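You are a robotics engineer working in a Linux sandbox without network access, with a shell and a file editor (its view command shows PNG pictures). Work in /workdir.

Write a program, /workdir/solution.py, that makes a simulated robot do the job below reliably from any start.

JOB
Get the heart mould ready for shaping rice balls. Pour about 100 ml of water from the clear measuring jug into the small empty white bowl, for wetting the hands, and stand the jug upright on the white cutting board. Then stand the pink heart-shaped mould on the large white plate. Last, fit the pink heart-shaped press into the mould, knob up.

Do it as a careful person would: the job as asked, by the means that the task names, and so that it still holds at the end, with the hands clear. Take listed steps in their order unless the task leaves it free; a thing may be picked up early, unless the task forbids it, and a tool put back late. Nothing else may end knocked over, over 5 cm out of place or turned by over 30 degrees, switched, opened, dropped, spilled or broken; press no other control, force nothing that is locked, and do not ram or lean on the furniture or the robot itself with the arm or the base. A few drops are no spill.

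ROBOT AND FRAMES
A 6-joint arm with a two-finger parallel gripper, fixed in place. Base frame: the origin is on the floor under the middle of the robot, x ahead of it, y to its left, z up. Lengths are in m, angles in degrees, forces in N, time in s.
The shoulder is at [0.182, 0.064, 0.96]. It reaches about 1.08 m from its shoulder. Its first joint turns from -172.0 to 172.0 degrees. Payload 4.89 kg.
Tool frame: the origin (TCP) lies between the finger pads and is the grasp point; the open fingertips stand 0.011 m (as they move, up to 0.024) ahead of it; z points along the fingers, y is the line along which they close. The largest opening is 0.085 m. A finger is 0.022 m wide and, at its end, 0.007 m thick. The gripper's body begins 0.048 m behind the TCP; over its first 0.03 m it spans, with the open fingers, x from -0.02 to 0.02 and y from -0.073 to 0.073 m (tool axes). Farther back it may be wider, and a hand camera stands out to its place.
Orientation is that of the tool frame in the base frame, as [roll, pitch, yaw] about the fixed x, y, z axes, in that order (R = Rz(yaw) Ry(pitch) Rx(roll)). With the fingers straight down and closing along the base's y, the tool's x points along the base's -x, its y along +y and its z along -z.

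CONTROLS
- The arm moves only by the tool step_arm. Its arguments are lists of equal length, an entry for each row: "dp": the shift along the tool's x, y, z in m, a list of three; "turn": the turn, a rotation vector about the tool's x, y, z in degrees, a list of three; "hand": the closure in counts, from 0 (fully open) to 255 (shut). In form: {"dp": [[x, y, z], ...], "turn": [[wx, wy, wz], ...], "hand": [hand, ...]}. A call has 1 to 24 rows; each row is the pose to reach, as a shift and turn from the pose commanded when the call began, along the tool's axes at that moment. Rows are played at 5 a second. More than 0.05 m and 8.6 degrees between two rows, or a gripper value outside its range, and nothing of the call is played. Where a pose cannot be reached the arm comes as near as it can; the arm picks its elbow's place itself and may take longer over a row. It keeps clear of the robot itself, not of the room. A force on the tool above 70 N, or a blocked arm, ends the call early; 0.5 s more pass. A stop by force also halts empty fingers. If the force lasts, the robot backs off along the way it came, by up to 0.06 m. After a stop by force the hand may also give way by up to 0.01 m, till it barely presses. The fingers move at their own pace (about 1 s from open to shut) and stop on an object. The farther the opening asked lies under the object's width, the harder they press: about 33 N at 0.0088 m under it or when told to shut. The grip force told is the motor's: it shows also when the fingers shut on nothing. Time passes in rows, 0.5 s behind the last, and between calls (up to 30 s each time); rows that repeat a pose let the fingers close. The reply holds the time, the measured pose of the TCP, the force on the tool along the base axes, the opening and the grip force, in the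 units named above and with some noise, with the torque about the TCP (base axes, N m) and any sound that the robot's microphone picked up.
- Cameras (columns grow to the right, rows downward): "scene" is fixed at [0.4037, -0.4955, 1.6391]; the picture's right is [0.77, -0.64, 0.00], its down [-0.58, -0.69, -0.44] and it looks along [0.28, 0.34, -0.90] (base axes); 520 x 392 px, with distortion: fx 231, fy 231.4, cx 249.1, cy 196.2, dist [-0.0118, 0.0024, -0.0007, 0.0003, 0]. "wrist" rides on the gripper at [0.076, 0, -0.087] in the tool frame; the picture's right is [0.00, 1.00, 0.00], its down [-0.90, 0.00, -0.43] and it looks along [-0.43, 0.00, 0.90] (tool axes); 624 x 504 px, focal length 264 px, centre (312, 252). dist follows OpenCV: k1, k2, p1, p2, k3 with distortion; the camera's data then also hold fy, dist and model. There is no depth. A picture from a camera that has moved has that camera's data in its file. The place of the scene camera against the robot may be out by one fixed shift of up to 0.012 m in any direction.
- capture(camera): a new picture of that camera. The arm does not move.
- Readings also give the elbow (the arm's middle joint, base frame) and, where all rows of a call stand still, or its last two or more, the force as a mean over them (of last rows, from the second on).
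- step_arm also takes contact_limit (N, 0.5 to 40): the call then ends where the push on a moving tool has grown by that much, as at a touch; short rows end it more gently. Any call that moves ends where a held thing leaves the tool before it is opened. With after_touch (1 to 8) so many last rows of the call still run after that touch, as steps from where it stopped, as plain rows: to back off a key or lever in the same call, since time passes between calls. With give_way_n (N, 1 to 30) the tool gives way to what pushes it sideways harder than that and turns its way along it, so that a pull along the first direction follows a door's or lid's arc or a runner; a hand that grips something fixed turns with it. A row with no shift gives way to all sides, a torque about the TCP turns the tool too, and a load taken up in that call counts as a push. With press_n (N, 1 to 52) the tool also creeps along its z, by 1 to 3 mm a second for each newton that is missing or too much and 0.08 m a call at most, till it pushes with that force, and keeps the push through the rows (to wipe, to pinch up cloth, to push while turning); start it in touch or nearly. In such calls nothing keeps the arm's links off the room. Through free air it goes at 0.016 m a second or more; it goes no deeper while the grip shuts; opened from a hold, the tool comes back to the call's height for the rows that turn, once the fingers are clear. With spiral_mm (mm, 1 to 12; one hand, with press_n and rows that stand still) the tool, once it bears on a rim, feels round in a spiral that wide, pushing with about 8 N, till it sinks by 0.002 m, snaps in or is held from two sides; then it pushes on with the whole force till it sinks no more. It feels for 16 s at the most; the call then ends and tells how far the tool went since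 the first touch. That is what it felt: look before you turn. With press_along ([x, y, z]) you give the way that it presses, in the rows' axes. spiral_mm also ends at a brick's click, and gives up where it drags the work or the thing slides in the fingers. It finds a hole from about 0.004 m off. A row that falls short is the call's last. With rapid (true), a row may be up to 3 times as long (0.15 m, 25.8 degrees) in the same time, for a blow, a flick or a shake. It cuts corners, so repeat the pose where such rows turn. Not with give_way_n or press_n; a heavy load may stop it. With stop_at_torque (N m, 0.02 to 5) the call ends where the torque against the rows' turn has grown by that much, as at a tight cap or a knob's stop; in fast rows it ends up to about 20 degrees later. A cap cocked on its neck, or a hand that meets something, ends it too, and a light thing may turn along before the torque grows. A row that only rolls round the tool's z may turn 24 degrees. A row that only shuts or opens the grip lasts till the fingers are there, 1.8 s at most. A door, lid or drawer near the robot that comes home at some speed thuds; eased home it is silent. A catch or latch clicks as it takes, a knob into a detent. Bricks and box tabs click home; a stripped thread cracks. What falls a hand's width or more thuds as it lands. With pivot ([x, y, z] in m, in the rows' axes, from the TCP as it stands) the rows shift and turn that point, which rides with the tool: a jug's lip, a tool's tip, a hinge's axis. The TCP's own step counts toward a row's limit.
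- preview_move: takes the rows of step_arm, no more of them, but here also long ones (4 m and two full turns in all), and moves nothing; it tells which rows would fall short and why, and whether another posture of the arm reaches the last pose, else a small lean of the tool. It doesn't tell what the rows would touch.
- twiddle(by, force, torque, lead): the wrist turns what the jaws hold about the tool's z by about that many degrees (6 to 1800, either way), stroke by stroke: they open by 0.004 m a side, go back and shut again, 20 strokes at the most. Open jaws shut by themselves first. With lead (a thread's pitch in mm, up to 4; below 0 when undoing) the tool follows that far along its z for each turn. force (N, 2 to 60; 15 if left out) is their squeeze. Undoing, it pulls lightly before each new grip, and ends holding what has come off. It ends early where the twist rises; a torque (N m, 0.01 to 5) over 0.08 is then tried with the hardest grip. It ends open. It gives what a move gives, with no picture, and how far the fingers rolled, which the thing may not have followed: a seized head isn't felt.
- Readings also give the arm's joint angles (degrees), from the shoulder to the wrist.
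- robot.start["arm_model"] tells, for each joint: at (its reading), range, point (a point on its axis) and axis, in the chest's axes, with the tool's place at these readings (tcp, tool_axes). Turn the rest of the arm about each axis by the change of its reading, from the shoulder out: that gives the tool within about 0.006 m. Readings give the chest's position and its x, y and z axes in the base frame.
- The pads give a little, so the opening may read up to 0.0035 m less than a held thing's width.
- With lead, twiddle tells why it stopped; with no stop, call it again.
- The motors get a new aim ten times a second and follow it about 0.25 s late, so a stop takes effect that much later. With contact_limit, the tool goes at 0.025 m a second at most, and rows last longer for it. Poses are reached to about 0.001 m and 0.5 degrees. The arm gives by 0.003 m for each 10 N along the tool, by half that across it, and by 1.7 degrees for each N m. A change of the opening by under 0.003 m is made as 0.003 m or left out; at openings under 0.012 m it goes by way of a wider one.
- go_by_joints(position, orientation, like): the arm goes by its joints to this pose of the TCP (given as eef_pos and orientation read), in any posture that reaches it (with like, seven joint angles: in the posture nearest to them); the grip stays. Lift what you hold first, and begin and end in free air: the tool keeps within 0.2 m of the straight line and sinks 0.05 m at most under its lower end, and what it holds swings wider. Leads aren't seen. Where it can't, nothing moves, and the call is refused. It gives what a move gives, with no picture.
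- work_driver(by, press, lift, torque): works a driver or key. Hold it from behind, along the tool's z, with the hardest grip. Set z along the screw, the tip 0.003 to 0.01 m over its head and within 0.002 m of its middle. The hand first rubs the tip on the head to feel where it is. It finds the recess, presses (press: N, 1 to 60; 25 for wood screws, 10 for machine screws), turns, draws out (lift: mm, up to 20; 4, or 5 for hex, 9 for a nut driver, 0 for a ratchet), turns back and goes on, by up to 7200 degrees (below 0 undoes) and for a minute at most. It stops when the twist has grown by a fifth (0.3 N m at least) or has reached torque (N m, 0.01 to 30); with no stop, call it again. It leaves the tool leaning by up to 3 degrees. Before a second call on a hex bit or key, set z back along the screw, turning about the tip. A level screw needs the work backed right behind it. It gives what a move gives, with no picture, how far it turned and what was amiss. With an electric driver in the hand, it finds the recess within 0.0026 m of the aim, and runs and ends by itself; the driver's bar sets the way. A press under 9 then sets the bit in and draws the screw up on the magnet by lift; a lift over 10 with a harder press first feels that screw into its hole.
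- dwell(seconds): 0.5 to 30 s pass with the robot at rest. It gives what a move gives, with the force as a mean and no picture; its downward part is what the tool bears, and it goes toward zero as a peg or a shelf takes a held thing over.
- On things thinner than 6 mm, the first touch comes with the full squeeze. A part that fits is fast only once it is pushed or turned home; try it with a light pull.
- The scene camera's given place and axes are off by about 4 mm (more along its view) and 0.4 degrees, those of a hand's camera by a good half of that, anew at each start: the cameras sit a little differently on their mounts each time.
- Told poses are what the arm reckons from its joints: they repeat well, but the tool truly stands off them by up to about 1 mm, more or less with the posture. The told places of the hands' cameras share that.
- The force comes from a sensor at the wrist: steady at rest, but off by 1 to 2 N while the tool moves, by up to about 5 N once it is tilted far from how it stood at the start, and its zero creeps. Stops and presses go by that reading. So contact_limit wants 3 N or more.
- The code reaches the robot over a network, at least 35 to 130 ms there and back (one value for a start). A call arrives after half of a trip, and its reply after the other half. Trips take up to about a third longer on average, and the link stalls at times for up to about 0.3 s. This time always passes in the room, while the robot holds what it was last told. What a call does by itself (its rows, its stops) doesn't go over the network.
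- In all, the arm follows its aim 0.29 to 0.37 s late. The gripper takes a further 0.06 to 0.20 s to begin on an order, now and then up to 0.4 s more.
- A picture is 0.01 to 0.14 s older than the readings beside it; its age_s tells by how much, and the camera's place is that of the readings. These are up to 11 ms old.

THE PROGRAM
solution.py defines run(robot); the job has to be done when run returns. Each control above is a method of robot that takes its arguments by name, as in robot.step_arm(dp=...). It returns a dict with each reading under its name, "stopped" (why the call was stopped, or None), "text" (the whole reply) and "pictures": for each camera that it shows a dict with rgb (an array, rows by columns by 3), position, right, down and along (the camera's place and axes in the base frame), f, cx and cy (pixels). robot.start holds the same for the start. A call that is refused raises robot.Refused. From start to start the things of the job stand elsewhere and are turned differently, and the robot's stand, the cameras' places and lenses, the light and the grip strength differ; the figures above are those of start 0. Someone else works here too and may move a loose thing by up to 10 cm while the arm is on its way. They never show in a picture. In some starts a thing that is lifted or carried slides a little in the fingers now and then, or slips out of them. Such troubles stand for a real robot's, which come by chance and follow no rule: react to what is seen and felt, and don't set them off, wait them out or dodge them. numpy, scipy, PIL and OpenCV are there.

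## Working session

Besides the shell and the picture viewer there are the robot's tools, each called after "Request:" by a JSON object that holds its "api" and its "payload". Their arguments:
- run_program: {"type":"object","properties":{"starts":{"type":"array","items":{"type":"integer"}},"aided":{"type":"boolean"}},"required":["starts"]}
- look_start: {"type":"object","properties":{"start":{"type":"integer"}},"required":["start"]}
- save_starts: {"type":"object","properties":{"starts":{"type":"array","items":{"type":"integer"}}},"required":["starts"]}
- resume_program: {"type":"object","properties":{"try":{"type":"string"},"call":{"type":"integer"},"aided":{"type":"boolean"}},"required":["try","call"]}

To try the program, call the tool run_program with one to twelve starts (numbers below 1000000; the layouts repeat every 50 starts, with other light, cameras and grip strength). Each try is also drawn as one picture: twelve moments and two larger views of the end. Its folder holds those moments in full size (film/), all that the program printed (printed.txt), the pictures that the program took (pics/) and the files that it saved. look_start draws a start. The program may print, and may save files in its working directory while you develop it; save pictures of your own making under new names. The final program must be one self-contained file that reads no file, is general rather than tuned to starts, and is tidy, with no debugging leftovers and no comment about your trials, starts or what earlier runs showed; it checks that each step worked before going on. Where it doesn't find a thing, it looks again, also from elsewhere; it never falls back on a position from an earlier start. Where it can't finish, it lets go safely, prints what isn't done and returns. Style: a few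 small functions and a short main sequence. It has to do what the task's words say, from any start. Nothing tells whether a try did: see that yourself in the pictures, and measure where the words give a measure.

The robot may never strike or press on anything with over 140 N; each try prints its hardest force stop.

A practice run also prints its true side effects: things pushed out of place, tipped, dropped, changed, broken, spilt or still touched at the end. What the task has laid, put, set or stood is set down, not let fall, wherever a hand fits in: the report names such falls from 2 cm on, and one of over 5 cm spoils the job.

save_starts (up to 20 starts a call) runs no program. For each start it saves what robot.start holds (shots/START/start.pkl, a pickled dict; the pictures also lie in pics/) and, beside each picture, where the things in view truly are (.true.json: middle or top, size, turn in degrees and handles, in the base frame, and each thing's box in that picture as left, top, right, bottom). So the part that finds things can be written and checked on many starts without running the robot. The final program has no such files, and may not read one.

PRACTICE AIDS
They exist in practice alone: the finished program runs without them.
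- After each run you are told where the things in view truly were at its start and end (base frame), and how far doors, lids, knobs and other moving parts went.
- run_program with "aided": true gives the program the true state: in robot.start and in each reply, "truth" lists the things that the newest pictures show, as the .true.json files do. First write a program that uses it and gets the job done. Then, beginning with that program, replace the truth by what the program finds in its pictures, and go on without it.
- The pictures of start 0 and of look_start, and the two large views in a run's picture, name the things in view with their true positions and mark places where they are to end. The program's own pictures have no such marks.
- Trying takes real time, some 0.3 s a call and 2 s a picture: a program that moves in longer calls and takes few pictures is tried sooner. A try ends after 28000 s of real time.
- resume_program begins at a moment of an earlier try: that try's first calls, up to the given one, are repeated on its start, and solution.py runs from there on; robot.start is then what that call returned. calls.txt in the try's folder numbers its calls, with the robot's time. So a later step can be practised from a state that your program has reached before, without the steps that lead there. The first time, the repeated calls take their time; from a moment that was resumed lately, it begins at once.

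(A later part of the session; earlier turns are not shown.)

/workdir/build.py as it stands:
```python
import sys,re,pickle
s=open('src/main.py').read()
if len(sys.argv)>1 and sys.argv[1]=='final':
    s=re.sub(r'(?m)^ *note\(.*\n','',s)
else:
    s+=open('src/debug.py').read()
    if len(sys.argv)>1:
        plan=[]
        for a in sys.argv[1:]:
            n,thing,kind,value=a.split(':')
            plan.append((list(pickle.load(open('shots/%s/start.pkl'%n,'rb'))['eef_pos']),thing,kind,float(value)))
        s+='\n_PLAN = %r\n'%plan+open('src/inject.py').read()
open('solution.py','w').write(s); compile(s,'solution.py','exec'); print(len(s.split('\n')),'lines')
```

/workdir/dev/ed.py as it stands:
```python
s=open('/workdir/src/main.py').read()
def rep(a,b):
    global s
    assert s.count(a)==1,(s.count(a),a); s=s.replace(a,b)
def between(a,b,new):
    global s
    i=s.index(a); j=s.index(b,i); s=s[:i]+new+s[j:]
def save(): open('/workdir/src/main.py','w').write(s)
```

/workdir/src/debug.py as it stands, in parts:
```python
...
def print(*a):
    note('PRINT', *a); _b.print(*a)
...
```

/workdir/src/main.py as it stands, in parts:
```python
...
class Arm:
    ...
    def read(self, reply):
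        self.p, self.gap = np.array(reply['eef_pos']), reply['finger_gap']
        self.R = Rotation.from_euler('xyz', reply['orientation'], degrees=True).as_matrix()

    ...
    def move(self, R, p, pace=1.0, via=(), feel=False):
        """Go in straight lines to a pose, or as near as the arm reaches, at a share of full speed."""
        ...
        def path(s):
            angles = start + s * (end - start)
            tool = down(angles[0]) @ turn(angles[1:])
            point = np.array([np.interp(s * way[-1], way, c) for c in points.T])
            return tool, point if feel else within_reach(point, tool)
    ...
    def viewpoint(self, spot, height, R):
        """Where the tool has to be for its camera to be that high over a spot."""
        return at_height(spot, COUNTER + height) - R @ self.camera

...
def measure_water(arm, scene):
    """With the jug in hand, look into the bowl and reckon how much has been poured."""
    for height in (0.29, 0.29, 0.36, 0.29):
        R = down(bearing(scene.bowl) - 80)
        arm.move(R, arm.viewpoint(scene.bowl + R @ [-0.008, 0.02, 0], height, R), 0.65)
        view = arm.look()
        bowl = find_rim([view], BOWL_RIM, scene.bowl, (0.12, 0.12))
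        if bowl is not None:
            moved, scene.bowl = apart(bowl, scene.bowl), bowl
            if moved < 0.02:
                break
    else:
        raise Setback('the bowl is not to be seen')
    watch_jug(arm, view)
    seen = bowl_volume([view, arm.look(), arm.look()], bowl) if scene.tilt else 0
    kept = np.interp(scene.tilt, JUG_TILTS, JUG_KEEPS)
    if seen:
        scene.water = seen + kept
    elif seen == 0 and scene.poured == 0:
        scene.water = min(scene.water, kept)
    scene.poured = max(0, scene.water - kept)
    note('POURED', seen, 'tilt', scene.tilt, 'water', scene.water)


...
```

```bash
cd /workdir && python - <<'E'
import sys; sys.path.insert(0,'dev')
from ed import *
rep('''        arm.move(R, arm.viewpoint(scene.bowl + R @ [-0.008, 0.02, 0], height, R), 0.65)
''','''        p = arm.viewpoint(scene.bowl + R @ [-0.008, 0.02, 0], height, R)
        arm.move(R, (arm.p + p) / 2, 0.65)                  # the jug ends its swing before it nears the bowl
        arm.move(R, p, 0.65)
''')
save()
E
python build.py
```

```text
1067 lines
```

Request:
{"api": "run_program", "payload": {"starts": [117,118,119,120,121,122,123,124,125,127,128,129]}}

```text
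start 117: the program ran to its end; ended at 176 s after 107 calls; force stops 0; side effects: none; picture: runs/032_start117/film.png
truly, at the start (base frame, m): measuring jug middle [0.525, -0.316, 0.972], turned -113.0 degrees; small rice bowl middle [0.511, -0.009, 0.93], turned 57.0 degrees; board top [0.815, 0.13, 0.911], turned -89.0 degrees; heart rice mould middle [0.61, 0.138, 0.918], turned 170.0 degrees; serving plate top [0.823, -0.312, 0.906], turned -4.0 degrees; heart rice press middle [0.441, 0.145, 0.928], turned 57.0 degrees; heart mould top [0.61, 0.137, 0.9], turned 170.0 degrees
truly, at the end (base frame, m): measuring jug middle [0.824, 0.116, 0.983], turned -60.0 degrees; small rice bowl middle [0.511, -0.009, 0.93], turned 57.0 degrees; board top [0.815, 0.13, 0.911], turned -89.0 degrees; heart rice mould middle [0.824, -0.309, 0.924], turned 111.0 degrees; heart rice press middle [0.825, -0.309, 0.934], turned 111.0 degrees; serving plate middle [0.823, -0.312, 0.91], turned -4.0 degrees; lunch box lid middle [1.047, -0.265, 0.967], turned to -0.0 degrees (shut 0.0, open 105.0); dip dish middle [0.93, -0.145, 0.913], turned -90.0 degrees; lunch box middle [1.05, -0.265, 0.921], turned -86.0 degrees; right unit drawer middle [0.627, -0.15, 0.78], slid to 0.0 (shut 0.0, open 0.475)
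truly, parts that move: right unit drawer slides from 0 (shut) to 475 (open) mm: 0 at the start, 0 to 0 on the way, 0 at the end; lunch box catch turns from 0 (shut) to 100 (open) degrees: 0 at the start, 0 to 0 on the way, 0 at the end; lunch box lid turns from 0 (shut) to 105 (open) degrees: -0 at the start, -0 to -0 on the way, -0 at the end
Done, with about 98 ml in the bowl.

start 118: the program ran to its end; ended at 179 s after 98 calls; force stops 0; side effects: none; picture: runs/032_start118/film.png
truly, at the start (base frame, m): measuring jug middle [0.506, -0.269, 0.972], turned 138.0 degrees; small rice bowl middle [0.508, -0.04, 0.93], turned -170.0 degrees; board top [0.815, 0.08, 0.911], turned -88.0 degrees; heart rice mould middle [0.509, 0.111, 0.918], turned 81.0 degrees; serving plate top [0.823, -0.355, 0.906], turned 91.0 degrees; heart rice press middle [0.594, 0.475, 0.928], turned -151.0 degrees; heart mould top [0.508, 0.111, 0.9], turned 81.0 degrees
truly, at the end (base frame, m): measuring jug middle [0.827, 0.068, 0.983], turned -60.0 degrees; small rice bowl middle [0.508, -0.04, 0.93], turned -170.0 degrees; board top [0.815, 0.08, 0.911], turned -89.0 degrees; heart rice mould middle [0.825, -0.355, 0.924], turned 22.0 degrees; serving plate top [0.823, -0.355, 0.906], turned 91.0 degrees; heart rice press middle [0.825, -0.356, 0.934], turned 21.0 degrees; heart mould top [0.825, -0.354, 0.906], turned 22.0 degrees; serving plate middle [0.823, -0.355, 0.91], turned 91.0 degrees; lunch box catch middle [0.973, -0.32, 0.944], turned to 0.0 degrees (shut 0.0, open 100.0); lunch box lid middle [1.047, -0.315, 0.967], turned to -0.0 degrees (shut 0.0, open 105.0); dip dish middle [0.93, -0.195, 0.913], turned -90.0 degrees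; lunch box middle [1.05, -0.315, 0.921], turned -86.0 degrees; right unit drawer middle [0.627, -0.2, 0.78], slid to 0.0 (shut 0.0, open 0.475); nori strip middle [1.048, -0.135, 0.905], its own corners [[1.0, -0.119, 0.904], [1.0, -0.151, 0.904], [1.095, -0.151, 0.904], [1.095, -0.119, 0.904]], 100% lying open
truly, parts that move: right unit drawer slides from 0 (shut) to 475 (open) mm: 0 at the start, 0 to 0 on the way, 0 at the end; lunch box catch turns from 0 (shut) to 100 (open) degrees: 0 at the start, 0 to 0 on the way, 0 at the end; lunch box lid turns from 0 (shut) to 105 (open) degrees: -0 at the start, -0 to -0 on the way, -0 at the end
Done, with about 100 ml in the bowl.

start 119: the program ran to its end; ended at 180 s after 98 calls; force stops 0; side effects: none; picture: runs/032_start119/film.png
truly, at the start (base frame, m): measuring jug middle [0.534, -0.294, 0.972], turned 48.0 degrees; small rice bowl middle [0.562, 0.053, 0.93], turned 59.0 degrees; board top [0.865, 0.13, 0.911], turned -89.0 degrees; heart rice mould middle [0.484, 0.306, 0.918], turned 146.0 degrees; serving plate top [0.811, -0.288, 0.906], turned -103.0 degrees; heart rice press middle [0.577, 0.468, 0.928], turned 17.0 degrees; heart mould top [0.483, 0.305, 0.9], turned 146.0 degrees
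truly, at the end (base frame, m): measuring jug middle [0.872, 0.116, 0.983], turned -60.0 degrees; small rice bowl middle [0.562, 0.053, 0.93], turned 59.0 degrees; board top [0.865, 0.13, 0.911], turned -89.0 degrees; heart rice mould middle [0.808, -0.291, 0.924], turned 112.0 degrees; serving plate top [0.811, -0.288, 0.906], turned -103.0 degrees; heart rice press middle [0.807, -0.292, 0.934], turned 112.0 degrees; heart mould top [0.807, -0.292, 0.906], turned 112.0 degrees; serving plate middle [0.811, -0.288, 0.91], turned -103.0 degrees; lunch box catch middle [1.023, -0.271, 0.944], turned to 0.0 degrees (shut 0.0, open 100.0); dip dish middle [0.98, -0.145, 0.913], turned -90.0 degrees; lunch box lid middle [1.097, -0.265, 0.967], turned to -0.0 degrees (shut 0.0, open 105.0); lunch box middle [1.1, -0.265, 0.921], turned -86.0 degrees; right unit drawer middle [0.677, -0.15, 0.78], slid to 0.0 (shut 0.0, open 0.475)
truly, parts that move: right unit drawer slides from 0 (shut) to 475 (open) mm: 0 at the start, 0 to 0 on the way, 0 at the end; right middle cupboard door turns from 0 (shut) to 108 (open) degrees: 0 at the start, 0 to 0 on the way, 0 at the end; lunch box catch turns from 0 (shut) to 100 (open) degrees: 0 at the start, 0 to 0 on the way, 0 at the end; lunch box lid turns from 0 (shut) to 105 (open) degrees: -0 at the start, -0 to -0 on the way, -0 at the end
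Done, with about 100 ml in the bowl.

start 120: the program ran to its end; ended at 190 s after 108 calls; force stops 0; side effects: none; picture: runs/032_start120/film.png
truly, at the start (base frame, m): measuring jug middle [0.511, -0.326, 0.972], turned 176.0 degrees; small rice bowl middle [0.574, 0.021, 0.93], turned 161.0 degrees; board top [0.815, 0.13, 0.911], turned -89.0 degrees; heart rice mould middle [0.43, 0.099, 0.918], turned 38.0 degrees; serving plate top [0.764, -0.24, 0.906], turned 81.0 degrees; heart rice press middle [0.473, 0.368, 0.928], turned -138.0 degrees; heart mould top [0.429, 0.1, 0.9], turned 38.0 degrees
truly, at the end (base frame, m): measuring jug middle [0.823, 0.113, 0.983], turned -60.0 degrees; small rice bowl middle [0.574, 0.021, 0.93], turned 161.0 degrees; board top [0.815, 0.13, 0.911], turned -89.0 degrees; heart rice mould middle [0.767, -0.24, 0.924], turned 28.0 degrees; serving plate top [0.764, -0.24, 0.906], turned 81.0 degrees; heart rice press middle [0.766, -0.24, 0.934], turned 28.0 degrees; heart mould top [0.767, -0.239, 0.906], turned 28.0 degrees; serving plate middle [0.764, -0.24, 0.91], turned 81.0 degrees; lunch box catch middle [0.973, -0.271, 0.944], turned to 0.0 degrees (shut 0.0, open 100.0); lunch box lid middle [1.047, -0.265, 0.967], turned to -0.0 degrees (shut 0.0, open 105.0); dip dish middle [0.93, -0.145, 0.913], turned -90.0 degrees; lunch box middle [1.05, -0.265, 0.921], turned -86.0 degrees; nori strip middle [1.048, -0.085, 0.905], its own corners [[1.0, -0.069, 0.904], [1.0, -0.102, 0.904], [1.095, -0.102, 0.904], [1.095, -0.069, 0.904]], 100% lying open; right unit drawer middle [0.627, -0.15, 0.78], slid to 0.0 (shut 0.0, open 0.475); nori strip middle [1.05, -0.035, 0.905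], its own corners [[1.004, -0.015, 0.904], [1.001, -0.047, 0.904], [1.096, -0.056, 0.904], [1.099, -0.023, 0.904]], 100% lying open; nori tray middle [1.05, -0.035, 0.906], turned -93.0 degrees
truly, parts that move: right unit drawer slides from 0 (shut) to 475 (open) mm: 0 at the start, 0 to 0 on the way, 0 at the end; lunch box catch turns from 0 (shut) to 100 (open) degrees: 0 at the start, 0 to 0 on the way, 0 at the end; lunch box lid turns from 0 (shut) to 105 (open) degrees: -0 at the start, -0 to -0 on the way, -0 at the end
stand_mould: it has moved, or something is in the way
Done, with about 93 ml in the bowl.

start 121: the program ran to its end; ended at 203 s after 116 calls; force stops 0; side effects: none; picture: runs/032_start121/film.png
truly, at the start (base frame, m): measuring jug middle [0.489, -0.24, 0.972], turned 76.0 degrees; small rice bowl middle [0.488, -0.024, 0.93], turned -64.0 degrees; board top [0.786, 0.144, 0.911], turned -88.0 degrees; heart rice mould middle [0.576, 0.3, 0.918], turned -135.0 degrees; serving plate top [0.746, -0.249, 0.906], turned 165.0 degrees; heart rice press middle [0.448, 0.323, 0.928], turned 156.0 degrees; heart mould top [0.577, 0.3, 0.9], turned -135.0 degrees
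truly, at the end (base frame, m): measuring jug middle [0.796, 0.129, 0.983], turned -60.0 degrees; small rice bowl middle [0.488, -0.024, 0.93], turned -64.0 degrees; heart rice mould middle [0.748, -0.25, 0.924], turned -155.0 degrees; serving plate top [0.746, -0.249, 0.906], turned 165.0 degrees; heart rice press middle [0.748, -0.251, 0.934], turned -155.0 degrees; heart mould top [0.748, -0.251, 0.906], turned -155.0 degrees; serving plate middle [0.746, -0.249, 0.91], turned 165.0 degrees; lunch box catch middle [0.973, -0.271, 0.944], turned to 0.0 degrees (shut 0.0, open 100.0); dip dish middle [0.93, -0.145, 0.913], turned -90.0 degrees; lunch box lid middle [1.047, -0.265, 0.967], turned to -0.0 degrees (shut 0.0, open 105.0); lunch box middle [1.05, -0.265, 0.921], turned -86.0 degrees; nori strip middle [1.048, -0.085, 0.905], its own corners [[1.0, -0.069, 0.904], [1.0, -0.102, 0.904], [1.095, -0.102, 0.904], [1.095, -0.069, 0.904]], 100% lying open; nori strip middle [1.05, -0.035, 0.905], its own corners [[1.004, -0.015, 0.904], [1.001, -0.047, 0.904], [1.096, -0.056, 0.904], [1.099, -0.023, 0.904]], 100% lying open; nori tray middle [1.05, -0.035, 0.906], turned -93.0 degrees; right unit drawer middle [0.627, -0.15, 0.78], slid to 0.0 (shut 0.0, open 0.475); nori strip middle [1.052, 0.015, 0.905], its own corners [[1.005, 0.032, 0.904], [1.004, -0.001, 0.904], [1.099, -0.003, 0.904], [1.1, 0.03, 0.904]], 100% lying open
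truly, parts that move: right unit drawer slides from 0 (shut) to 475 (open) mm: 0 at the start, 0 to 0 on the way, 0 at the end; right middle cupboard door turns from 0 (shut) to 108 (open) degrees: 0 at the start, 0 to 0 on the way, 0 at the end; lunch box catch turns from 0 (shut) to 100 (open) degrees: 0 at the start, 0 to 0 on the way, 0 at the end; lunch box lid turns from 0 (shut) to 105 (open) degrees: -0 at the start, -0 to -0 on the way, -0 at the end
fit_press: it has moved, or something is in the way
Done, with about 101 ml in the bowl.

start 122: the program ran to its end; ended at 212 s after 123 calls; force stops 0; side effects: none; picture: runs/032_start122/film.png
truly, at the start (base frame, m): measuring jug middle [0.487, -0.264, 0.972], turned 65.0 degrees; small rice bowl middle [0.485, 0.015, 0.93], turned -58.0 degrees; board top [0.815, 0.08, 0.911], turned -89.0 degrees; heart rice mould middle [0.554, 0.185, 0.918], turned -120.0 degrees; serving plate top [0.747, -0.332, 0.906], turned -116.0 degrees; heart rice press middle [0.562, 0.378, 0.928], turned 175.0 degrees; heart mould top [0.555, 0.185, 0.9], turned -120.0 degrees; serving plate middle [0.747, -0.332, 0.91], turned -116.0 degrees
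truly, at the end (base frame, m): measuring jug middle [0.822, 0.067, 0.983], turned -61.0 degrees; small rice bowl middle [0.485, 0.015, 0.93], turned -58.0 degrees; board top [0.815, 0.08, 0.911], turned -89.0 degrees; heart rice mould middle [0.745, -0.329, 0.924], turned -158.0 degrees; serving plate top [0.747, -0.332, 0.906], turned -116.0 degrees; heart rice press middle [0.746, -0.328, 0.934], turned -159.0 degrees; heart mould top [0.746, -0.33, 0.906], turned -158.0 degrees; serving plate middle [0.747, -0.332, 0.91], turned -116.0 degrees; lunch box catch middle [0.973, -0.321, 0.944], turned to 0.0 degrees (shut 0.0, open 100.0); lunch box lid middle [1.047, -0.315, 0.967], turned to -0.0 degrees (shut 0.0, open 105.0); dip dish middle [0.93, -0.195, 0.913], turned -90.0 degrees; lunch box middle [1.05, -0.315, 0.921], turned -86.0 degrees; right unit drawer middle [0.627, -0.2, 0.78], slid to 0.0 (shut 0.0, open 0.475); nori strip middle [1.048, -0.135, 0.905], its own corners [[1.0, -0.119, 0.904], [1.0, -0.152, 0.904], [1.095, -0.152, 0.904], [1.095, -0.119, 0.904]], 100% lying open
truly, parts that move: right unit drawer slides from 0 (shut) to 475 (open) mm: 0 at the start, 0 to 0 on the way, 0 at the end; lunch box catch turns from 0 (shut) to 100 (open) degrees: 0 at the start, 0 to 0 on the way, 0 at the end; lunch box lid turns from 0 (shut) to 105 (open) degrees: -0 at the start, -0 to -0 on the way, -0 at the end
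stand_mould: it has moved, or something is in the way
Done, with about 110 ml in the bowl.

start 123: the program ran to its end; ended at 162 s after 96 calls; force stops 0; side effects: none; picture: runs/032_start123/film.png
truly, at the start (base frame, m): measuring jug middle [0.535, -0.173, 0.972], turned -105.0 degrees; small rice bowl middle [0.446, 0.021, 0.93], turned -10.0 degrees; board top [0.815, 0.08, 0.911], turned -89.0 degrees; heart rice mould middle [0.578, 0.183, 0.918], turned 124.0 degrees; serving plate top [0.758, -0.293, 0.906], turned -174.0 degrees; heart rice press middle [0.462, 0.408, 0.928], turned 130.0 degrees; heart mould top [0.577, 0.183, 0.9], turned 124.0 degrees; triangle rice press middle [0.737, 0.36, 0.928], turned -90.0 degrees; rice spoon middle [0.802, 0.496, 0.996], turned 38.0 degrees
truly, at the end (base frame, m): measuring jug middle [0.826, 0.068, 0.983], turned -60.0 degrees; small rice bowl middle [0.446, 0.021, 0.93], turned -10.0 degrees; heart rice mould middle [0.758, -0.293, 0.924], turned 110.0 degrees; serving plate top [0.758, -0.293, 0.906], turned -174.0 degrees; heart rice press middle [0.759, -0.292, 0.934], turned 110.0 degrees; heart mould top [0.757, -0.294, 0.906], turned 110.0 degrees; serving plate middle [0.758, -0.293, 0.91], turned -174.0 degrees; lunch box catch middle [0.973, -0.321, 0.944], turned to 0.0 degrees (shut 0.0, open 100.0); dip dish middle [0.93, -0.195, 0.913], turned -90.0 degrees; lunch box lid middle [1.047, -0.315, 0.967], turned to -0.0 degrees (shut 0.0, open 105.0); lunch box middle [1.05, -0.315, 0.921], turned -86.0 degrees; right unit drawer middle [0.627, -0.2, 0.78], slid to 0.0 (shut 0.0, open 0.475); nori strip middle [1.048, -0.135, 0.905], its own corners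 [[1.0, -0.119, 0.904], [1.0, -0.152, 0.904], [1.095, -0.152, 0.904], [1.095, -0.119, 0.904]], 100% lying open; nori tray middle [1.05, -0.085, 0.906], turned -93.0 degrees
truly, parts that move: right unit drawer slides from 0 (shut) to 475 (open) mm: 0 at the start, 0 to 0 on the way, 0 at the end; lunch box catch turns from 0 (shut) to 100 (open) degrees: 0 at the start, 0 to 0 on the way, 0 at the end; lunch box lid turns from 0 (shut) to 105 (open) degrees: -0 at the start, -0 to -0 on the way, -0 at the end
Done, with about 101 ml in the bowl.

start 124: the program ran to its end; ended at 202 s after 110 calls; force stops 0; side effects: none; picture: runs/032_start124/film.png
truly, at the start (base frame, m): measuring jug middle [0.548, -0.241, 0.972], turned -54.0 degrees; small rice bowl middle [0.536, 0.019, 0.93], turned -153.0 degrees; board top [0.865, 0.13, 0.911], turned -89.0 degrees; heart rice mould middle [0.668, 0.217, 0.918], turned -13.0 degrees; serving plate top [0.774, -0.243, 0.906], turned 2.0 degrees; heart rice press middle [0.615, 0.431, 0.928], turned 143.0 degrees; heart mould top [0.668, 0.218, 0.9], turned -13.0 degrees; triangle rice press middle [0.787, 0.41, 0.928], turned -90.0 degrees
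truly, at the end (base frame, m): measuring jug middle [0.873, 0.117, 0.983], turned -60.0 degrees; heart rice mould middle [0.775, -0.243, 0.924], turned -66.0 degrees; serving plate top [0.774, -0.243, 0.906], turned 2.0 degrees; heart rice press middle [0.775, -0.243, 0.934], turned -66.0 degrees; heart mould top [0.776, -0.242, 0.906], turned -66.0 degrees; serving plate middle [0.774, -0.243, 0.91], turned 2.0 degrees; lunch box catch middle [1.023, -0.271, 0.944], turned to 0.0 degrees (shut 0.0, open 100.0); dip dish middle [0.98, -0.145, 0.913], turned -90.0 degrees; lunch box lid middle [1.097, -0.265, 0.967], turned to -0.0 degrees (shut 0.0, open 105.0); lunch box middle [1.1, -0.265, 0.921], turned -86.0 degrees; right unit drawer middle [0.677, -0.15, 0.78], slid to 0.0 (shut 0.0, open 0.475)
truly, parts that move: right unit drawer slides from 0 (shut) to 475 (open) mm: 0 at the start, 0 to 0 on the way, 0 at the end; lunch box catch turns from 0 (shut) to 100 (open) degrees: 0 at the start, 0 to 0 on the way, 0 at the end; lunch box lid turns from 0 (shut) to 105 (open) degrees: -0 at the start, -0 to -0 on the way, -0 at the end
fit_press: it has moved, or something is in the way
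Done, with about 98 ml in the bowl.

start 125: the program ran to its end; ended at 174 s after 97 calls; force stops 0; side effects: none; picture: runs/032_start125/film.png
truly, at the start (base frame, m): measuring jug middle [0.464, -0.259, 0.972], turned 10.0 degrees; small rice bowl middle [0.511, -0.09, 0.93], turned -163.0 degrees; board top [0.815, 0.08, 0.911], turned -89.0 degrees; heart rice mould middle [0.511, 0.159, 0.918], turned -49.0 degrees; serving plate top [0.766, -0.333, 0.906], turned 97.0 degrees; heart rice press middle [0.469, 0.284, 0.928], turned -176.0 degrees; heart mould top [0.512, 0.16, 0.9], turned -49.0 degrees; triangle rice press middle [0.737, 0.36, 0.928], turned -90.0 degrees
truly, at the end (base frame, m): measuring jug middle [0.825, 0.066, 0.983], turned -60.0 degrees; small rice bowl middle [0.511, -0.09, 0.93], turned -163.0 degrees; heart rice mould middle [0.768, -0.332, 0.924], turned -72.0 degrees; serving plate top [0.766, -0.333, 0.906], turned 97.0 degrees; heart rice press middle [0.768, -0.333, 0.934], turned -72.0 degrees; heart mould top [0.769, -0.332, 0.906], turned -72.0 degrees; serving plate middle [0.766, -0.333, 0.91], turned 97.0 degrees; lunch box catch middle [0.973, -0.321, 0.944], turned to 0.0 degrees (shut 0.0, open 100.0); dip dish middle [0.93, -0.195, 0.913], turned -90.0 degrees; lunch box lid middle [1.047, -0.315, 0.967], turned to -0.0 degrees (shut 0.0, open 105.0); lunch box middle [1.05, -0.315, 0.921], turned -86.0 degrees; right unit drawer middle [0.627, -0.2, 0.78], slid to 0.0 (shut 0.0, open 0.475)
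truly, parts that move: right unit drawer slides from 0 (shut) to 475 (open) mm: 0 at the start, 0 to 0 on the way, 0 at the end; lunch box catch turns from 0 (shut) to 100 (open) degrees: 0 at the start, 0 to 0 on the way, 0 at the end; lunch box lid turns from 0 (shut) to 105 (open) degrees: -0 at the start, -0 to -0 on the way, -0 at the end
Done, with about 106 ml in the bowl.

start 127: the program ran to its end; ended at 173 s after 96 calls; force stops 0; side effects: none; picture: runs/032_start127/film.png
truly, at the start (base frame, m): measuring jug middle [0.518, -0.322, 0.972], turned -168.0 degrees; small rice bowl middle [0.521, -0.115, 0.93], turned -41.0 degrees; board top [0.765, 0.03, 0.911], turned -89.0 degrees; heart rice mould middle [0.395, 0.096, 0.918], turned 95.0 degrees; serving plate top [0.745, -0.335, 0.906], turned -90.0 degrees; heart rice press middle [0.593, 0.29, 0.928], turned -159.0 degrees; heart mould top [0.394, 0.096, 0.9], turned 95.0 degrees
truly, at the end (base frame, m): measuring jug middle [0.774, 0.016, 0.983], turned -60.0 degrees; small rice bowl middle [0.521, -0.115, 0.93], turned -41.0 degrees; board top [0.765, 0.03, 0.911], turned -89.0 degrees; heart rice mould middle [0.745, -0.336, 0.924], turned 107.0 degrees; serving plate top [0.745, -0.335, 0.906], turned -90.0 degrees; heart rice press middle [0.745, -0.335, 0.934], turned 107.0 degrees; heart mould top [0.744, -0.337, 0.906], turned 107.0 degrees; serving plate middle [0.745, -0.335, 0.91], turned -90.0 degrees; lunch box catch middle [0.923, -0.371, 0.944], turned to 0.0 degrees (shut 0.0, open 100.0); lunch box lid middle [0.997, -0.365, 0.967], turned to -0.0 degrees (shut 0.0, open 105.0); dip dish middle [0.88, -0.245, 0.913], turned -90.0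 degrees; lunch box middle [1.0, -0.365, 0.921], turned -86.0 degrees; nori strip middle [0.998, -0.185, 0.905], its own corners [[0.95, -0.169, 0.904], [0.95, -0.202, 0.904], [1.045, -0.202, 0.904], [1.045, -0.169, 0.904]], 100% lying open; right unit drawer middle [0.577, -0.25, 0.78], slid to 0.0 (shut 0.0, open 0.475); nori strip middle [1.0, -0.135, 0.905], its own corners [[0.954, -0.115, 0.904], [0.951, -0.147, 0.904], [1.046, -0.156, 0.904], [1.049, -0.123, 0.904]], 100% lying open; nori tray middle [1.0, -0.135, 0.906], turned -93.0 degrees
truly, parts that move: lunch box catch turns from 0 (shut) to 100 (open) degrees: 0 at the start, 0 to 0 on the way, 0 at the end; right unit drawer slides from 0 (shut) to 475 (open) mm: 0 at the start, 0 to 0 on the way, 0 at the end; lunch box lid turns from 0 (shut) to 105 (open) degrees: -0 at the start, -0 to -0 on the way, -0 at the end
Done, with about 99 ml in the bowl.

start 128: the program ran to its end; ended at 174 s after 96 calls; force stops 0; side effects: none; picture: runs/032_start128/film.png
truly, at the start (base frame, m): measuring jug middle [0.552, -0.249, 0.972], turned -179.0 degrees; small rice bowl middle [0.616, 0.001, 0.93], turned 102.0 degrees; board top [0.865, 0.03, 0.911], turned -88.0 degrees; heart rice mould middle [0.478, 0.143, 0.918], turned -89.0 degrees; serving plate top [0.793, -0.364, 0.906], turned -6.0 degrees; heart rice press middle [0.531, 0.425, 0.928], turned -139.0 degrees; heart mould top [0.479, 0.143, 0.9], turned -89.0 degrees
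truly, at the end (base frame, m): measuring jug middle [0.872, 0.018, 0.983], turned -60.0 degrees; small rice bowl middle [0.616, 0.001, 0.93], turned 102.0 degrees; heart rice mould middle [0.791, -0.364, 0.924], turned -160.0 degrees; serving plate top [0.793, -0.364, 0.906], turned -6.0 degrees; heart rice press middle [0.791, -0.366, 0.934], turned -159.0 degrees; heart mould top [0.791, -0.365, 0.906], turned -160.0 degrees; serving plate middle [0.793, -0.364, 0.91], turned -6.0 degrees; lunch box catch middle [1.023, -0.37, 0.944], turned to 0.0 degrees (shut 0.0, open 100.0); dip dish middle [0.98, -0.245, 0.913], turned -90.0 degrees; right unit drawer middle [0.677, -0.25, 0.78], slid to 0.0 (shut 0.0, open 0.475); lunch box lid middle [1.097, -0.365, 0.967], turned to -0.0 degrees (shut 0.0, open 105.0); lunch box middle [1.1, -0.365, 0.921], turned -86.0 degrees
truly, parts that move: right unit drawer slides from 0 (shut) to 475 (open) mm: 0 at the start, 0 to 0 on the way, 0 at the end; right middle cupboard door turns from 0 (shut) to 108 (open) degrees: 0 at the start, 0 to 0 on the way, 0 at the end; lunch box catch turns from 0 (shut) to 100 (open) degrees: 0 at the start, 0 to 0 on the way, 0 at the end; lunch box lid turns from 0 (shut) to 105 (open) degrees: -0 at the start, -0 to -0 on the way, -0 at the end
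Done, with about 111 ml in the bowl.

start 129: the program ran to its end; ended at 183 s after 109 calls; force stops 0; side effects: none; picture: runs/032_start129/film.png
truly, at the start (base frame, m): measuring jug middle [0.464, -0.298, 0.972], turned -54.0 degrees; small rice bowl middle [0.476, -0.03, 0.93], turned 107.0 degrees; board top [0.769, 0.057, 0.911], turned 93.0 degrees; heart rice mould middle [0.464, 0.153, 0.918], turned -115.0 degrees; serving plate top [0.764, -0.287, 0.906], turned -77.0 degrees; heart rice press middle [0.451, 0.346, 0.928], turned 135.0 degrees; heart mould top [0.465, 0.153, 0.9], turned -115.0 degrees
truly, at the end (base frame, m): measuring jug middle [0.776, 0.041, 0.983], turned -60.0 degrees; board top [0.769, 0.057, 0.911], turned 93.0 degrees; heart rice mould middle [0.765, -0.289, 0.924], turned -155.0 degrees; serving plate top [0.764, -0.287, 0.906], turned -77.0 degrees; heart rice press middle [0.765, -0.288, 0.934], turned -156.0 degrees; heart mould top [0.766, -0.29, 0.906], turned -155.0 degrees; serving plate middle [0.764, -0.287, 0.91], turned -77.0 degrees; lunch box catch middle [0.973, -0.32, 0.944], turned to 0.0 degrees (shut 0.0, open 100.0); dip dish middle [0.93, -0.195, 0.913], turned -90.0 degrees; lunch box lid middle [1.047, -0.315, 0.967], turned to -0.0 degrees (shut 0.0, open 105.0); lunch box middle [1.05, -0.315, 0.921], turned -86.0 degrees; nori strip middle [1.048, -0.135, 0.905], its own corners [[1.0, -0.119, 0.904], [1.0, -0.151, 0.904], [1.095, -0.151, 0.904], [1.095, -0.119, 0.904]], 100% lying open; right unit drawer middle [0.627, -0.2, 0.78], slid to 0.0 (shut 0.0, open 0.475); nori tray middle [1.05, -0.085, 0.906], turned -93.0 degrees
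truly, parts that move: right unit drawer slides from 0 (shut) to 475 (open) mm: 0 at the start, 0 to 0 on the way, 0 at the end; right middle cupboard door turns from 0 (shut) to 108 (open) degrees: 0 at the start, 0 to 0 on the way, 0 at the end; lunch box catch turns from 0 (shut) to 100 (open) degrees: 0 at the start, 0 to 0 on the way, 0 at the end; lunch box lid turns from 0 (shut) to 105 (open) degrees: -0 at the start, -0 to -0 on the way, -0 at the end
Done, with about 98 ml in the bowl.
```

```bash
cd /workdir && python - <<'E'
import re,glob,numpy as np
f=lambda s:np.array([float(x) for x in s.split()])
fin=[]
for r in sorted(glob.glob('runs/029*')+glob.glob('runs/03[12]*')):
    L=open(r+'/log.txt').read()
    P=[(float(a),float(b),float(c)) for a,b,c in re.findall(r'POURED (\S+) tilt (\S+) water (\S+)',L) if a!='None']
    H=[f(x) for x in re.findall(r'jug held \[(.*?)\]',L)]
    print(r[5:],' | '.join('%.0f t%.1f w%.0f'%p for p in P),' slide %.0f'%H[-1][-1], 'swivel',np.round([h[1] for h in H],1), re.findall(r'bowl water .*\] (\S+)',L))
    fin.append(P[-1][0])
print(np.mean(fin),np.std(fin))
E
```

```text
029_start101 0 t0.0 w202 | 44 t66.6 w205 | 100 t71.7 w203  slide -0 swivel [0.2 0.1 0.4 0.4 0.3 0.3 0.4 0.4 0.4] ['0.896', '0.780']
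029_start102 0 t0.0 w224 | 40 t64.8 w222 | 111 t70.1 w230  slide 11 swivel [0.1 0.1 2.8 2.8 2.7 1.9 2.  1.9 1.9] ['0.875', '0.700']
029_start103 0 t0.0 w189 | 36 t67.7 w183 | 97 t73.8 w178  slide -0 swivel [0.3 0.5 0.5 0.5 0.7 0.6 0.6 0.6 0.6] ['0.856', '0.763']
029_start109 0 t0.0 w183 | 49 t68.2 w190 | 102 t73.1 w190  slide 0 swivel [0.  0.2 0.4 0.4 0.5 0.8 0.9 1.  2.8] ['0.867', '0.774']
029_start110 0 t0.0 w207 | 19 t66.2 w184 | 99 t73.7 w181  slide -0 swivel [ 0.  -0.1  0.2  0.1  0.1  0.2  0.2  0.2  0.3] ['0.844', '0.715']
029_start111 0 t0.0 w187 | 52 t67.9 w197 | 103 t72.5 w198  slide 1 swivel [-0.1 -0.2 -0.1 -0.1 -0.  -0.   0.   0.1  0.3] ['0.880', '0.702']
029_start112 0 t0.0 w212 | 58 t65.8 w228 | 105 t69.5 w231  slide 0 swivel [0.2 0.3 0.5 0.4 0.3 0.4 0.5 0.5 0.3] ['0.839', '0.539']
029_start113 0 t0.0 w247 | 10 t63.0 w216 | 45 t65.5 w218 | 101 t70.4 w218  slide -1 swivel [-0.1  0.   0.   0.   0.2  0.1  0.2  0.5  0.3  0.4  0.6  0.6  0.6] ['0.859', '0.900', '0.741']
029_start114 0 t0.0 w215 | 35 t65.5 w208 | 106 t71.4 w212  slide 8 swivel [0.3 0.5 2.4 2.5 2.4 2.5 2.5 2.5 2.5] ['0.877', '0.768']
029_start115 0 t0.0 w223 | 43 t64.9 w224 | 102 t69.9 w224  slide 0 swivel [0.3 0.4 0.6 0.6 0.5 0.6 0.9 0.9 0.9] ['0.797', '0.648']
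029_start116 0 t0.0 w209 | 0 t0.0 w209 | 45 t66.0 w212 | 101 t71.1 w210  slide 7 swivel [0.5 0.1 0.2 0.6 0.6 0.5 0.3 0.6 0.5 1.7] ['0.914', '0.795']
029_start76 0 t0.0 w211 | 11 t65.8 w180 | 43 t68.5 w181 | 97 t74.0 w176  slide -0 swivel [-0.  -0.1 -0.   0.   0.2  0.1  0.1  0.3  0.3  0.4  0.4  0.3  0.4] ['0.854', '0.858', '0.768']
031_start112 0 t0.0 w222 | 48 t65.0 w228 | 100 t69.6 w226  slide -0 swivel [0.3 0.5 0.5 0.5 0.3 0.6 0.5 0.6 0.4] ['0.779', '0.555']
031_start116 0 t0.0 w205 | 48 t66.4 w210 | 103 t71.2 w211  slide 12 swivel [0.1 0.2 0.2 0.2 0.4 0.3 0.4 0.4 0.3] ['0.923', '0.789']
031_start126 0 t0.0 w207 | 39 t66.2 w204 | 99 t71.8 w201  slide 0 swivel [0.2 0.4 0.5 0.5 0.5 0.5 0.5 0.5 0.7] ['0.792', '0.665']
031_start73 0 t0.0 w220 | 43 t65.1 w220 | 104 t70.2 w222  slide 0 swivel [0.  0.1 0.2 0.2 0.2 0.3 0.6 0.6 0.6] ['0.796', '0.581']
032_start117 0 t0.0 w178 | 48 t68.7 w184 | 98 t73.7 w181  slide 0 swivel [0.2 0.1 0.2 0.2 0.2 0.2 0.2 0.2 0.4] ['0.902', '0.696']
032_start118 0 t0.0 w217 | 21 t65.4 w195 | 100 t72.6 w193  slide -1 swivel [0.1 0.2 0.5 0.5 0.5 0.5 0.6 0.6 0.6] ['0.858', '0.748']
032_start119 0 t0.0 w165 | 48 t69.8 w172 | 100 t75.1 w170  slide -1 swivel [0.3 0.3 0.4 0.4 0.3 0.3 0.4 0.4 0.3] ['0.919', '0.812']
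032_start120 0 t0.0 w221 | 36 t65.0 w215 | 93 t70.7 w206  slide 12 swivel [0.2 0.2 0.1 0.1 0.2 0.2 1.1 1.1 1.2] ['0.818', '0.665']
032_start121 0 t0.0 w221 | 21 t65.1 w200 | 101 t72.2 w199  slide 10 swivel [-0.   0.   0.   0.1  0.  -0.1  0.   0.1  0.2] ['0.862', '0.717']
032_start122 0 t0.0 w194 | 36 t67.3 w187 | 88 t73.4 w173 | 110 t74.9 w181  slide 16 swivel [0.3 0.3 0.4 0.4 0.4 1.9 1.8 1.8 1.8 0.8 0.8 0.7 0.9] ['0.801', '0.702', '0.679']
032_start123 0 t0.0 w229 | 34 t64.4 w221 | 101 t70.2 w220  slide -0 swivel [0.1 0.2 0.2 0.2 0.2 0.2 0.2 0.2 0.2] ['0.757', '0.641']
032_start124 0 t0.0 w217 | 46 t65.3 w221 | 98 t70.2 w217  slide -1 swivel [-0.1 -0.2 -0.  -0.  -0.  -0.2  0.1 -0.1  0. ] ['0.904', '0.744']
032_start125 0 t0.0 w246 | 18 t63.1 w222 | 106 t70.1 w227  slide 0 swivel [0.2 0.4 0.4 0.4 0.7 0.7 0.7 0.6 0.7] ['0.877', '0.792']
032_start127 0 t0.0 w171 | 50 t69.3 w178 | 99 t74.4 w175  slide -0 swivel [0.3 0.4 0.4 0.4 0.4 0.4 0.4 0.4 0.5] ['0.900', '0.730']
032_start128 0 t0.0 w232 | 30 t64.2 w220 | 111 t70.2 w230  slide 9 swivel [0.7 1.1 1.2 1.2 0.2 0.2 0.3 0.4 0.5] ['0.836', '0.777']
032_start129 0 t0.0 w195 | 32 t67.2 w185 | 98 t73.7 w181  slide 0 swivel [0.3 0.5 0.5 0.6 0.6 0.6 0.6 0.6 0.6] ['0.790', '0.717']
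101.58796428571429 4.172257940270836
```

```bash
cd /workdir && cat build.py && python build.py && cat >> solution.py <<'E'

_survey = survey
def survey(arm, scene):
    _survey(arm, scene)
    scene.board = (np.array([0.55, 0.33, 0.911]), 0.0)
E
```

```text
import sys,re,pickle
s=open('src/main.py').read()
if len(sys.argv)>1 and sys.argv[1]=='final':
    s=re.sub(r'(?m)^ *note\(.*\n','',s)
else:
    s+=open('src/debug.py').read()
    if len(sys.argv)>1:
        plan=[]
        for a in sys.argv[1:]:
            n,thing,kind,value=a.split(':')
            plan.append((list(pickle.load(open('shots/%s/start.pkl'%n,'rb'))['eef_pos']),thing,kind,float(value)))
        s+='\n_PLAN = %r\n'%plan+open('src/inject.py').read()
open('solution.py','w').write(s); compile(s,'solution.py','exec'); print(len(s.split('\n')),'lines')
1067 lines
```

Request:
{"api": "run_program", "payload": {"starts": [19,26], "aided": true}}

```text
start 19: the program ran to its end; ended at 615 s after 339 calls; force stops 0; side effects: none; picture: runs/033_start19/film.png
truly, at the start (base frame, m): measuring jug middle [0.534, -0.294, 0.972], turned 48.0 degrees; small rice bowl middle [0.562, 0.053, 0.93], turned 59.0 degrees; board top [0.865, 0.13, 0.911], turned -89.0 degrees; heart rice mould middle [0.484, 0.306, 0.918], turned 146.0 degrees; serving plate top [0.811, -0.288, 0.906], turned -103.0 degrees; heart rice press middle [0.577, 0.468, 0.928], turned 17.0 degrees; heart mould top [0.483, 0.305, 0.9], turned 146.0 degrees
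truly, at the end (base frame, m): measuring jug middle [0.508, -0.307, 0.972], turned -174.0 degrees; small rice bowl middle [0.56, 0.056, 0.93], turned 62.0 degrees; board top [0.865, 0.13, 0.911], turned -89.0 degrees; heart rice mould middle [0.484, 0.306, 0.918], turned 146.0 degrees; serving plate top [0.811, -0.288, 0.906], turned -103.0 degrees; heart rice press middle [0.577, 0.468, 0.928], turned 17.0 degrees; heart mould top [0.483, 0.305, 0.9], turned 146.0 degrees; serving plate middle [0.811, -0.288, 0.91], turned -103.0 degrees
truly, parts that move: right unit drawer slides from 0 (shut) to 475 (open) mm: 0 at the start, 0 to 0 on the way, 0 at the end
pour_water: the jug is not seen well in the hand
letting go: the arm fell short
letting go: the arm fell short
letting go: the arm fell short
pour_water: the arm fell short
letting go: -42 is not a number from 0 to 255
letting go: -42 is not a number from 0 to 255
letting go: -42 is not a number from 0 to 255
stand_jug: the board is not to be seen
stand_jug: the board is not to be seen
stand_jug: the board is not to be seen
stand_jug: it has moved, or something is in the way
stand_jug: the jug is not to be seen
stand_jug: it has moved, or something is in the way
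stand_jug: the jug is not to be seen
stand_jug: the jug is not to be seen
Not done: the jug on the board, the mould on the plate, the press in the mould

start 26: the program ran to its end; ended at 273 s after 255 calls; force stops 0; side effects: none; picture: runs/033_start26/film.png
truly, at the start (base frame, m): measuring jug middle [0.526, -0.239, 0.972], turned 108.0 degrees; small rice bowl middle [0.423, 0.009, 0.93], turned 76.0 degrees; board top [0.765, 0.08, 0.911], turned -88.0 degrees; heart rice mould middle [0.467, 0.194, 0.918], turned 95.0 degrees; serving plate top [0.798, -0.367, 0.906], turned -99.0 degrees; heart rice press middle [0.397, 0.383, 0.928], turned 122.0 degrees; heart mould top [0.466, 0.194, 0.9], turned 95.0 degrees; triangle rice press middle [0.687, 0.36, 0.928], turned -90.0 degrees
truly, at the end (base frame, m): measuring jug middle [0.774, 0.064, 0.983], turned -60.0 degrees; small rice bowl middle [0.423, 0.009, 0.93], turned 76.0 degrees; heart rice mould middle [0.799, -0.361, 0.924], turned 20.0 degrees; serving plate top [0.798, -0.367, 0.906], turned -99.0 degrees; heart rice press middle [0.798, -0.362, 0.934], turned 20.0 degrees; heart mould top [0.798, -0.361, 0.906], turned 20.0 degrees; serving plate middle [0.798, -0.367, 0.91], turned -99.0 degrees; lunch box catch middle [0.923, -0.32, 0.944], turned to 0.0 degrees (shut 0.0, open 100.0); lunch box lid middle [0.997, -0.315, 0.967], turned to -0.0 degrees (shut 0.0, open 105.0); dip dish middle [0.88, -0.195, 0.913], turned -90.0 degrees; lunch box middle [1.0, -0.315, 0.921], turned -86.0 degrees; nori strip middle [0.998, -0.135, 0.905], its own corners [[0.95, -0.119, 0.904], [0.95, -0.151, 0.904], [1.045, -0.151, 0.904], [1.045, -0.119, 0.904]],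 100% lying open; right unit drawer middle [0.577, -0.2, 0.78], slid to 0.0 (shut 0.0, open 0.475)
truly, parts that move: lunch box catch turns from 0 (shut) to 100 (open) degrees: 0 at the start, 0 to 0 on the way, 0 at the end; right unit drawer slides from 0 (shut) to 475 (open) mm: 0 at the start, 0 to 0 on the way, 0 at the end; lunch box lid turns from 0 (shut) to 105 (open) degrees: -0 at the start, -0 to -0 on the way, -0 at the end
stand_jug: the board is not to be seen
Done, with about 97 ml in the bowl.
```

```bash
cd /workdir && cut -c1-175 runs/033_start19/log.txt | sed -n 10,110p
```

```text
   9.8 c6 p2 best [0.5767 0.4463 0.9125] -120.311 0.528
   9.8 c6 p2 best [0.4835 0.3039 0.9   ] 147.744 0.999
   9.8 c6 p2 best [0.5774 0.4677 0.9   ] 16.399 0.991
   9.8 c6 p2 rim 0.107 [ 0.744  -0.2556] 0.318
   9.8 c6 p2 clutter [array([0.7767, 0.4069, 0.92  ]), array([0.9377, 0.4128, 0.92  ])]
   9.8 c6 p2 STEP pour_water
  20.3 c8 p3 spot [ 0.5243 -0.3055] 0.695
  20.3 c8 p3 jug [ 0.5236 -0.3059 47.8479] 0.512
  27.6 c11 p4 jug [ 0.5248 -0.3053 50.2191] 0.475
  31.7 c13 p5 jug [ 0.5242 -0.3051 48.171 ] 0.194
  33.9 c14 p5 gap 0.003
  36.5 c15 p5 level [ 0.5245 -0.3052  0.0334  0.0501] 0.397
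  47.8 c19 p6 rim 0.059 [0.5583 0.0565] 0.947
  47.8 c19 p6 jug held [ 0.1264  1.0428  0.5122  0.2761 -0.0342 33.8434] 0.076
  47.8 c19 p6 PRINT pour_water: the jug is not seen well in the hand
  58.0 c23 p6 PRINT letting go: the arm fell short
  61.0 c25 p6 PRINT letting go: the arm fell short
  66.5 c29 p6 PRINT letting go: the arm fell short
  66.5 c29 p6 STEP pour_water
  68.0 c30 p6 PRINT pour_water: the arm fell short
  77.5 c35 p6   stopped stopped in row 16: the force on the tool changed b [0.4763, -0.2809, 0.9969] [-0.3, -0.2, 0.9] 0.085
  77.5 c35 p6 set down [ 0.0007 -0.0005 -0.0071]
  77.5 c35 p6 PRINT letting go: -42 is not a number from 0 to 255
  79.2 c36 p6 PRINT letting go: -42 is not a number from 0 to 255
  81.0 c37 p6 PRINT letting go: -42 is not a number from 0 to 255
  81.0 c37 p6 STEP pour_water
  85.9 c40 p7 spot [ 0.5291 -0.3081] 0.707
  85.9 c40 p7 jug [  0.5283  -0.308  187.6416] 0.561
  91.6 c43 p8 jug [   0.5283   -0.3079 -172.408 ] 0.541
  95.7 c45 p9 jug [   0.5279   -0.3082 -173.4712] 0.202
  98.2 c46 p9 gap 0.004
 105.8 c50 p10 rim 0.059 [0.5592 0.0556] 0.955
 105.8 c50 p10 jug held [0.3018 0.3401 0.3431 0.0304 0.0292 7.2551] 0.343
 105.8 c50 p10 POURED 0 tilt 0 water 212.982
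 111.6 c53 p10   true tilt 53
 111.6 c53 p11 jug held [ 0.3503  0.2045  0.4229  0.1877 -0.0217  6.894 ] 0.532
 115.8 c55 p11   true tilt 66
 115.8 c55 p12 jug held [0.1847 0.3901 0.4103 0.1887 0.0095 7.2731] 0.488
 117.5 c57 p12   true tilt 66
 117.5 c57 p13 jug held [0.1541 0.3983 0.4515 0.2327 0.0392 7.2716] 0.494
 126.6 c62 p14 rim 0.059 [0.5593 0.0558] 0.964
 126.6 c62 p14 jug held [0.2312 0.4688 0.2997 0.0047 0.054  7.5443] 0.344
 126.6 c64 p16 bowl water [0.5597 0.0556 0.0181] 0.831
 126.6 c64 p16 POURED 35.380 tilt 65.704 water 206.362
 132.9 c67 p16   true tilt 59
 132.9 c67 p17 jug held [0.2725 0.3246 0.3547 0.1492 0.0341 7.2356] 0.505
 137.0 c69 p17   true tilt 70
 137.0 c69 p18 jug held [-0.2178  2.8634  0.4279 -0.5047 -0.1468 10.538 ] 0.481
 138.7 c71 p18   true tilt 71
 138.7 c71 p19 jug held [-0.2094  2.8575  0.4593 -0.4463 -0.1632 10.398 ] 0.477
 147.9 c76 p20 rim 0.059 [0.5589 0.0557] 0.941
 147.9 c76 p20 jug held [ 0.153   1.0348  0.2374  0.0394 -0.0256 13.8681] 0.320
 147.9 c78 p22 bowl water [0.5596 0.0551 0.0274] 0.738
 147.9 c78 p22 POURED 85.149 tilt 71.560 water 189.511
 154.6 c81 p22   true tilt 59
 154.6 c81 p23 jug held [-0.1775  2.149   0.3385 -0.2062 -0.0065 20.5397] 0.470
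 158.7 c83 p23   true tilt 73
 158.7 c83 p24 jug held [-0.0243  1.9685  0.4079 -0.0427 -0.1301 19.6453] 0.400
 160.4 c85 p24   true tilt 73
 160.4 c85 p25 jug held [-0.1132  2.0386  0.3709 -0.0796 -0.1041 19.8519] 0.408
 169.4 c90 p26 rim 0.059 [0.5592 0.0554] 0.915
 169.4 c90 p26 jug held [ 0.0795  1.9958  0.4184 -0.0543 -0.0475 20.0464] 0.302
 169.4 c92 p28 bowl water [0.5597 0.0558 0.0323] 0.729
 169.4 c92 p28 POURED 115.944 tilt 73.160 water 203.455
 169.4 c92 p28 STEP stand_jug
 174.4 c94 p29 board [  0.4359   0.2937 180.1765] 0.576
 176.4 c96 p30 board [ 0.6419  0.3938 32.1761] 0.562
 178.5 c98 p31 board [  0.4934   0.3387 109.9048] 0.491
 178.5 c98 p31 PRINT stand_jug: the board is not to be seen
 200.3 c105 p31   stopped stopped in row 12: the force on the tool changed b [0.4744, -0.2782, 1.0313] [-0.5, 0.0, -2.1] 0.003
 200.3 c105 p31 set down [-0.0006  0.0006  0.0073]
 203.6 c107 p31 STEP stand_jug
 208.8 c109 p32 board [0.8108 0.1496 6.929 ] 0.585
 211.1 c111 p33 board [0.8034 0.1916 2.9429] 0.561
 213.8 c113 p34 board [  0.3344   0.4841 130.2225] 0.568
 217.0 c115 p35 board [ 0.8916  0.3497 19.2717] 0.500
 220.3 c117 p36 board [  0.3223  -0.4068 185.2049] 0.681
 224.9 c119 p37 board [  0.3423   0.1871 157.2919] 0.727
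 227.8 c121 p38 board [ 0.3297  0.6184 38.5314] 0.640
 230.9 c123 p39 board [  0.3345  -0.2134 175.8527] 0.614
 234.0 c125 p40 board [  0.3647  -0.497  179.4976] 0.751
 237.3 c127 p41 board [ 0.5216 -0.2736  1.4216] 0.963
 240.5 c129 p42 board [  0.3499  -0.4566 191.7586] 0.683
 240.5 c129 p42 PRINT stand_jug: the board is not to be seen
 245.4 c132 p42 STEP stand_jug
 249.7 c134 p43 board [0.5702 0.4681 5.6561] 0.491
 252.0 c136 p44 board [0.8073 0.0423 0.8194] 0.640
 254.6 c138 p45 board [  0.3364   0.4888 132.3148] 0.591
 257.7 c140 p46 board [  0.336    0.1669 164.6649] 0.609
 260.8 c142 p47 board [ 0.378  -0.4746 92.5417] 0.668
 265.4 c144 p48 board [  0.3438   0.189  157.2946] 0.700
 268.4 c146 p49 board [  0.3347  -0.2191 178.5798] 0.753
 271.9 c148 p50 board [ 0.3293  0.0365 52.6246] 0.848
 275.0 c150 p51 board [  0.3398   0.1889 155.0092] 0.612
 278.4 c152 p52 board [  0.3954  -0.486  180.7469] 0.825
 281.7 c154 p53 board [ 0.5233 -0.272   1.1   ] 0.939
 285.0 c156 p54 board [  0.3612  -0.4379 163.1957] 0.644
 285.0 c156 p54 PRINT stand_jug: the board is not to be seen
 289.9 c159 p54 STEP stand_jug
 294.2 c161 p55 board [0.7978 0.1521 7.1319] 0.568
 296.6 c163 p56 board [ 0.5759  0.3658 34.5043] 0.466
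```

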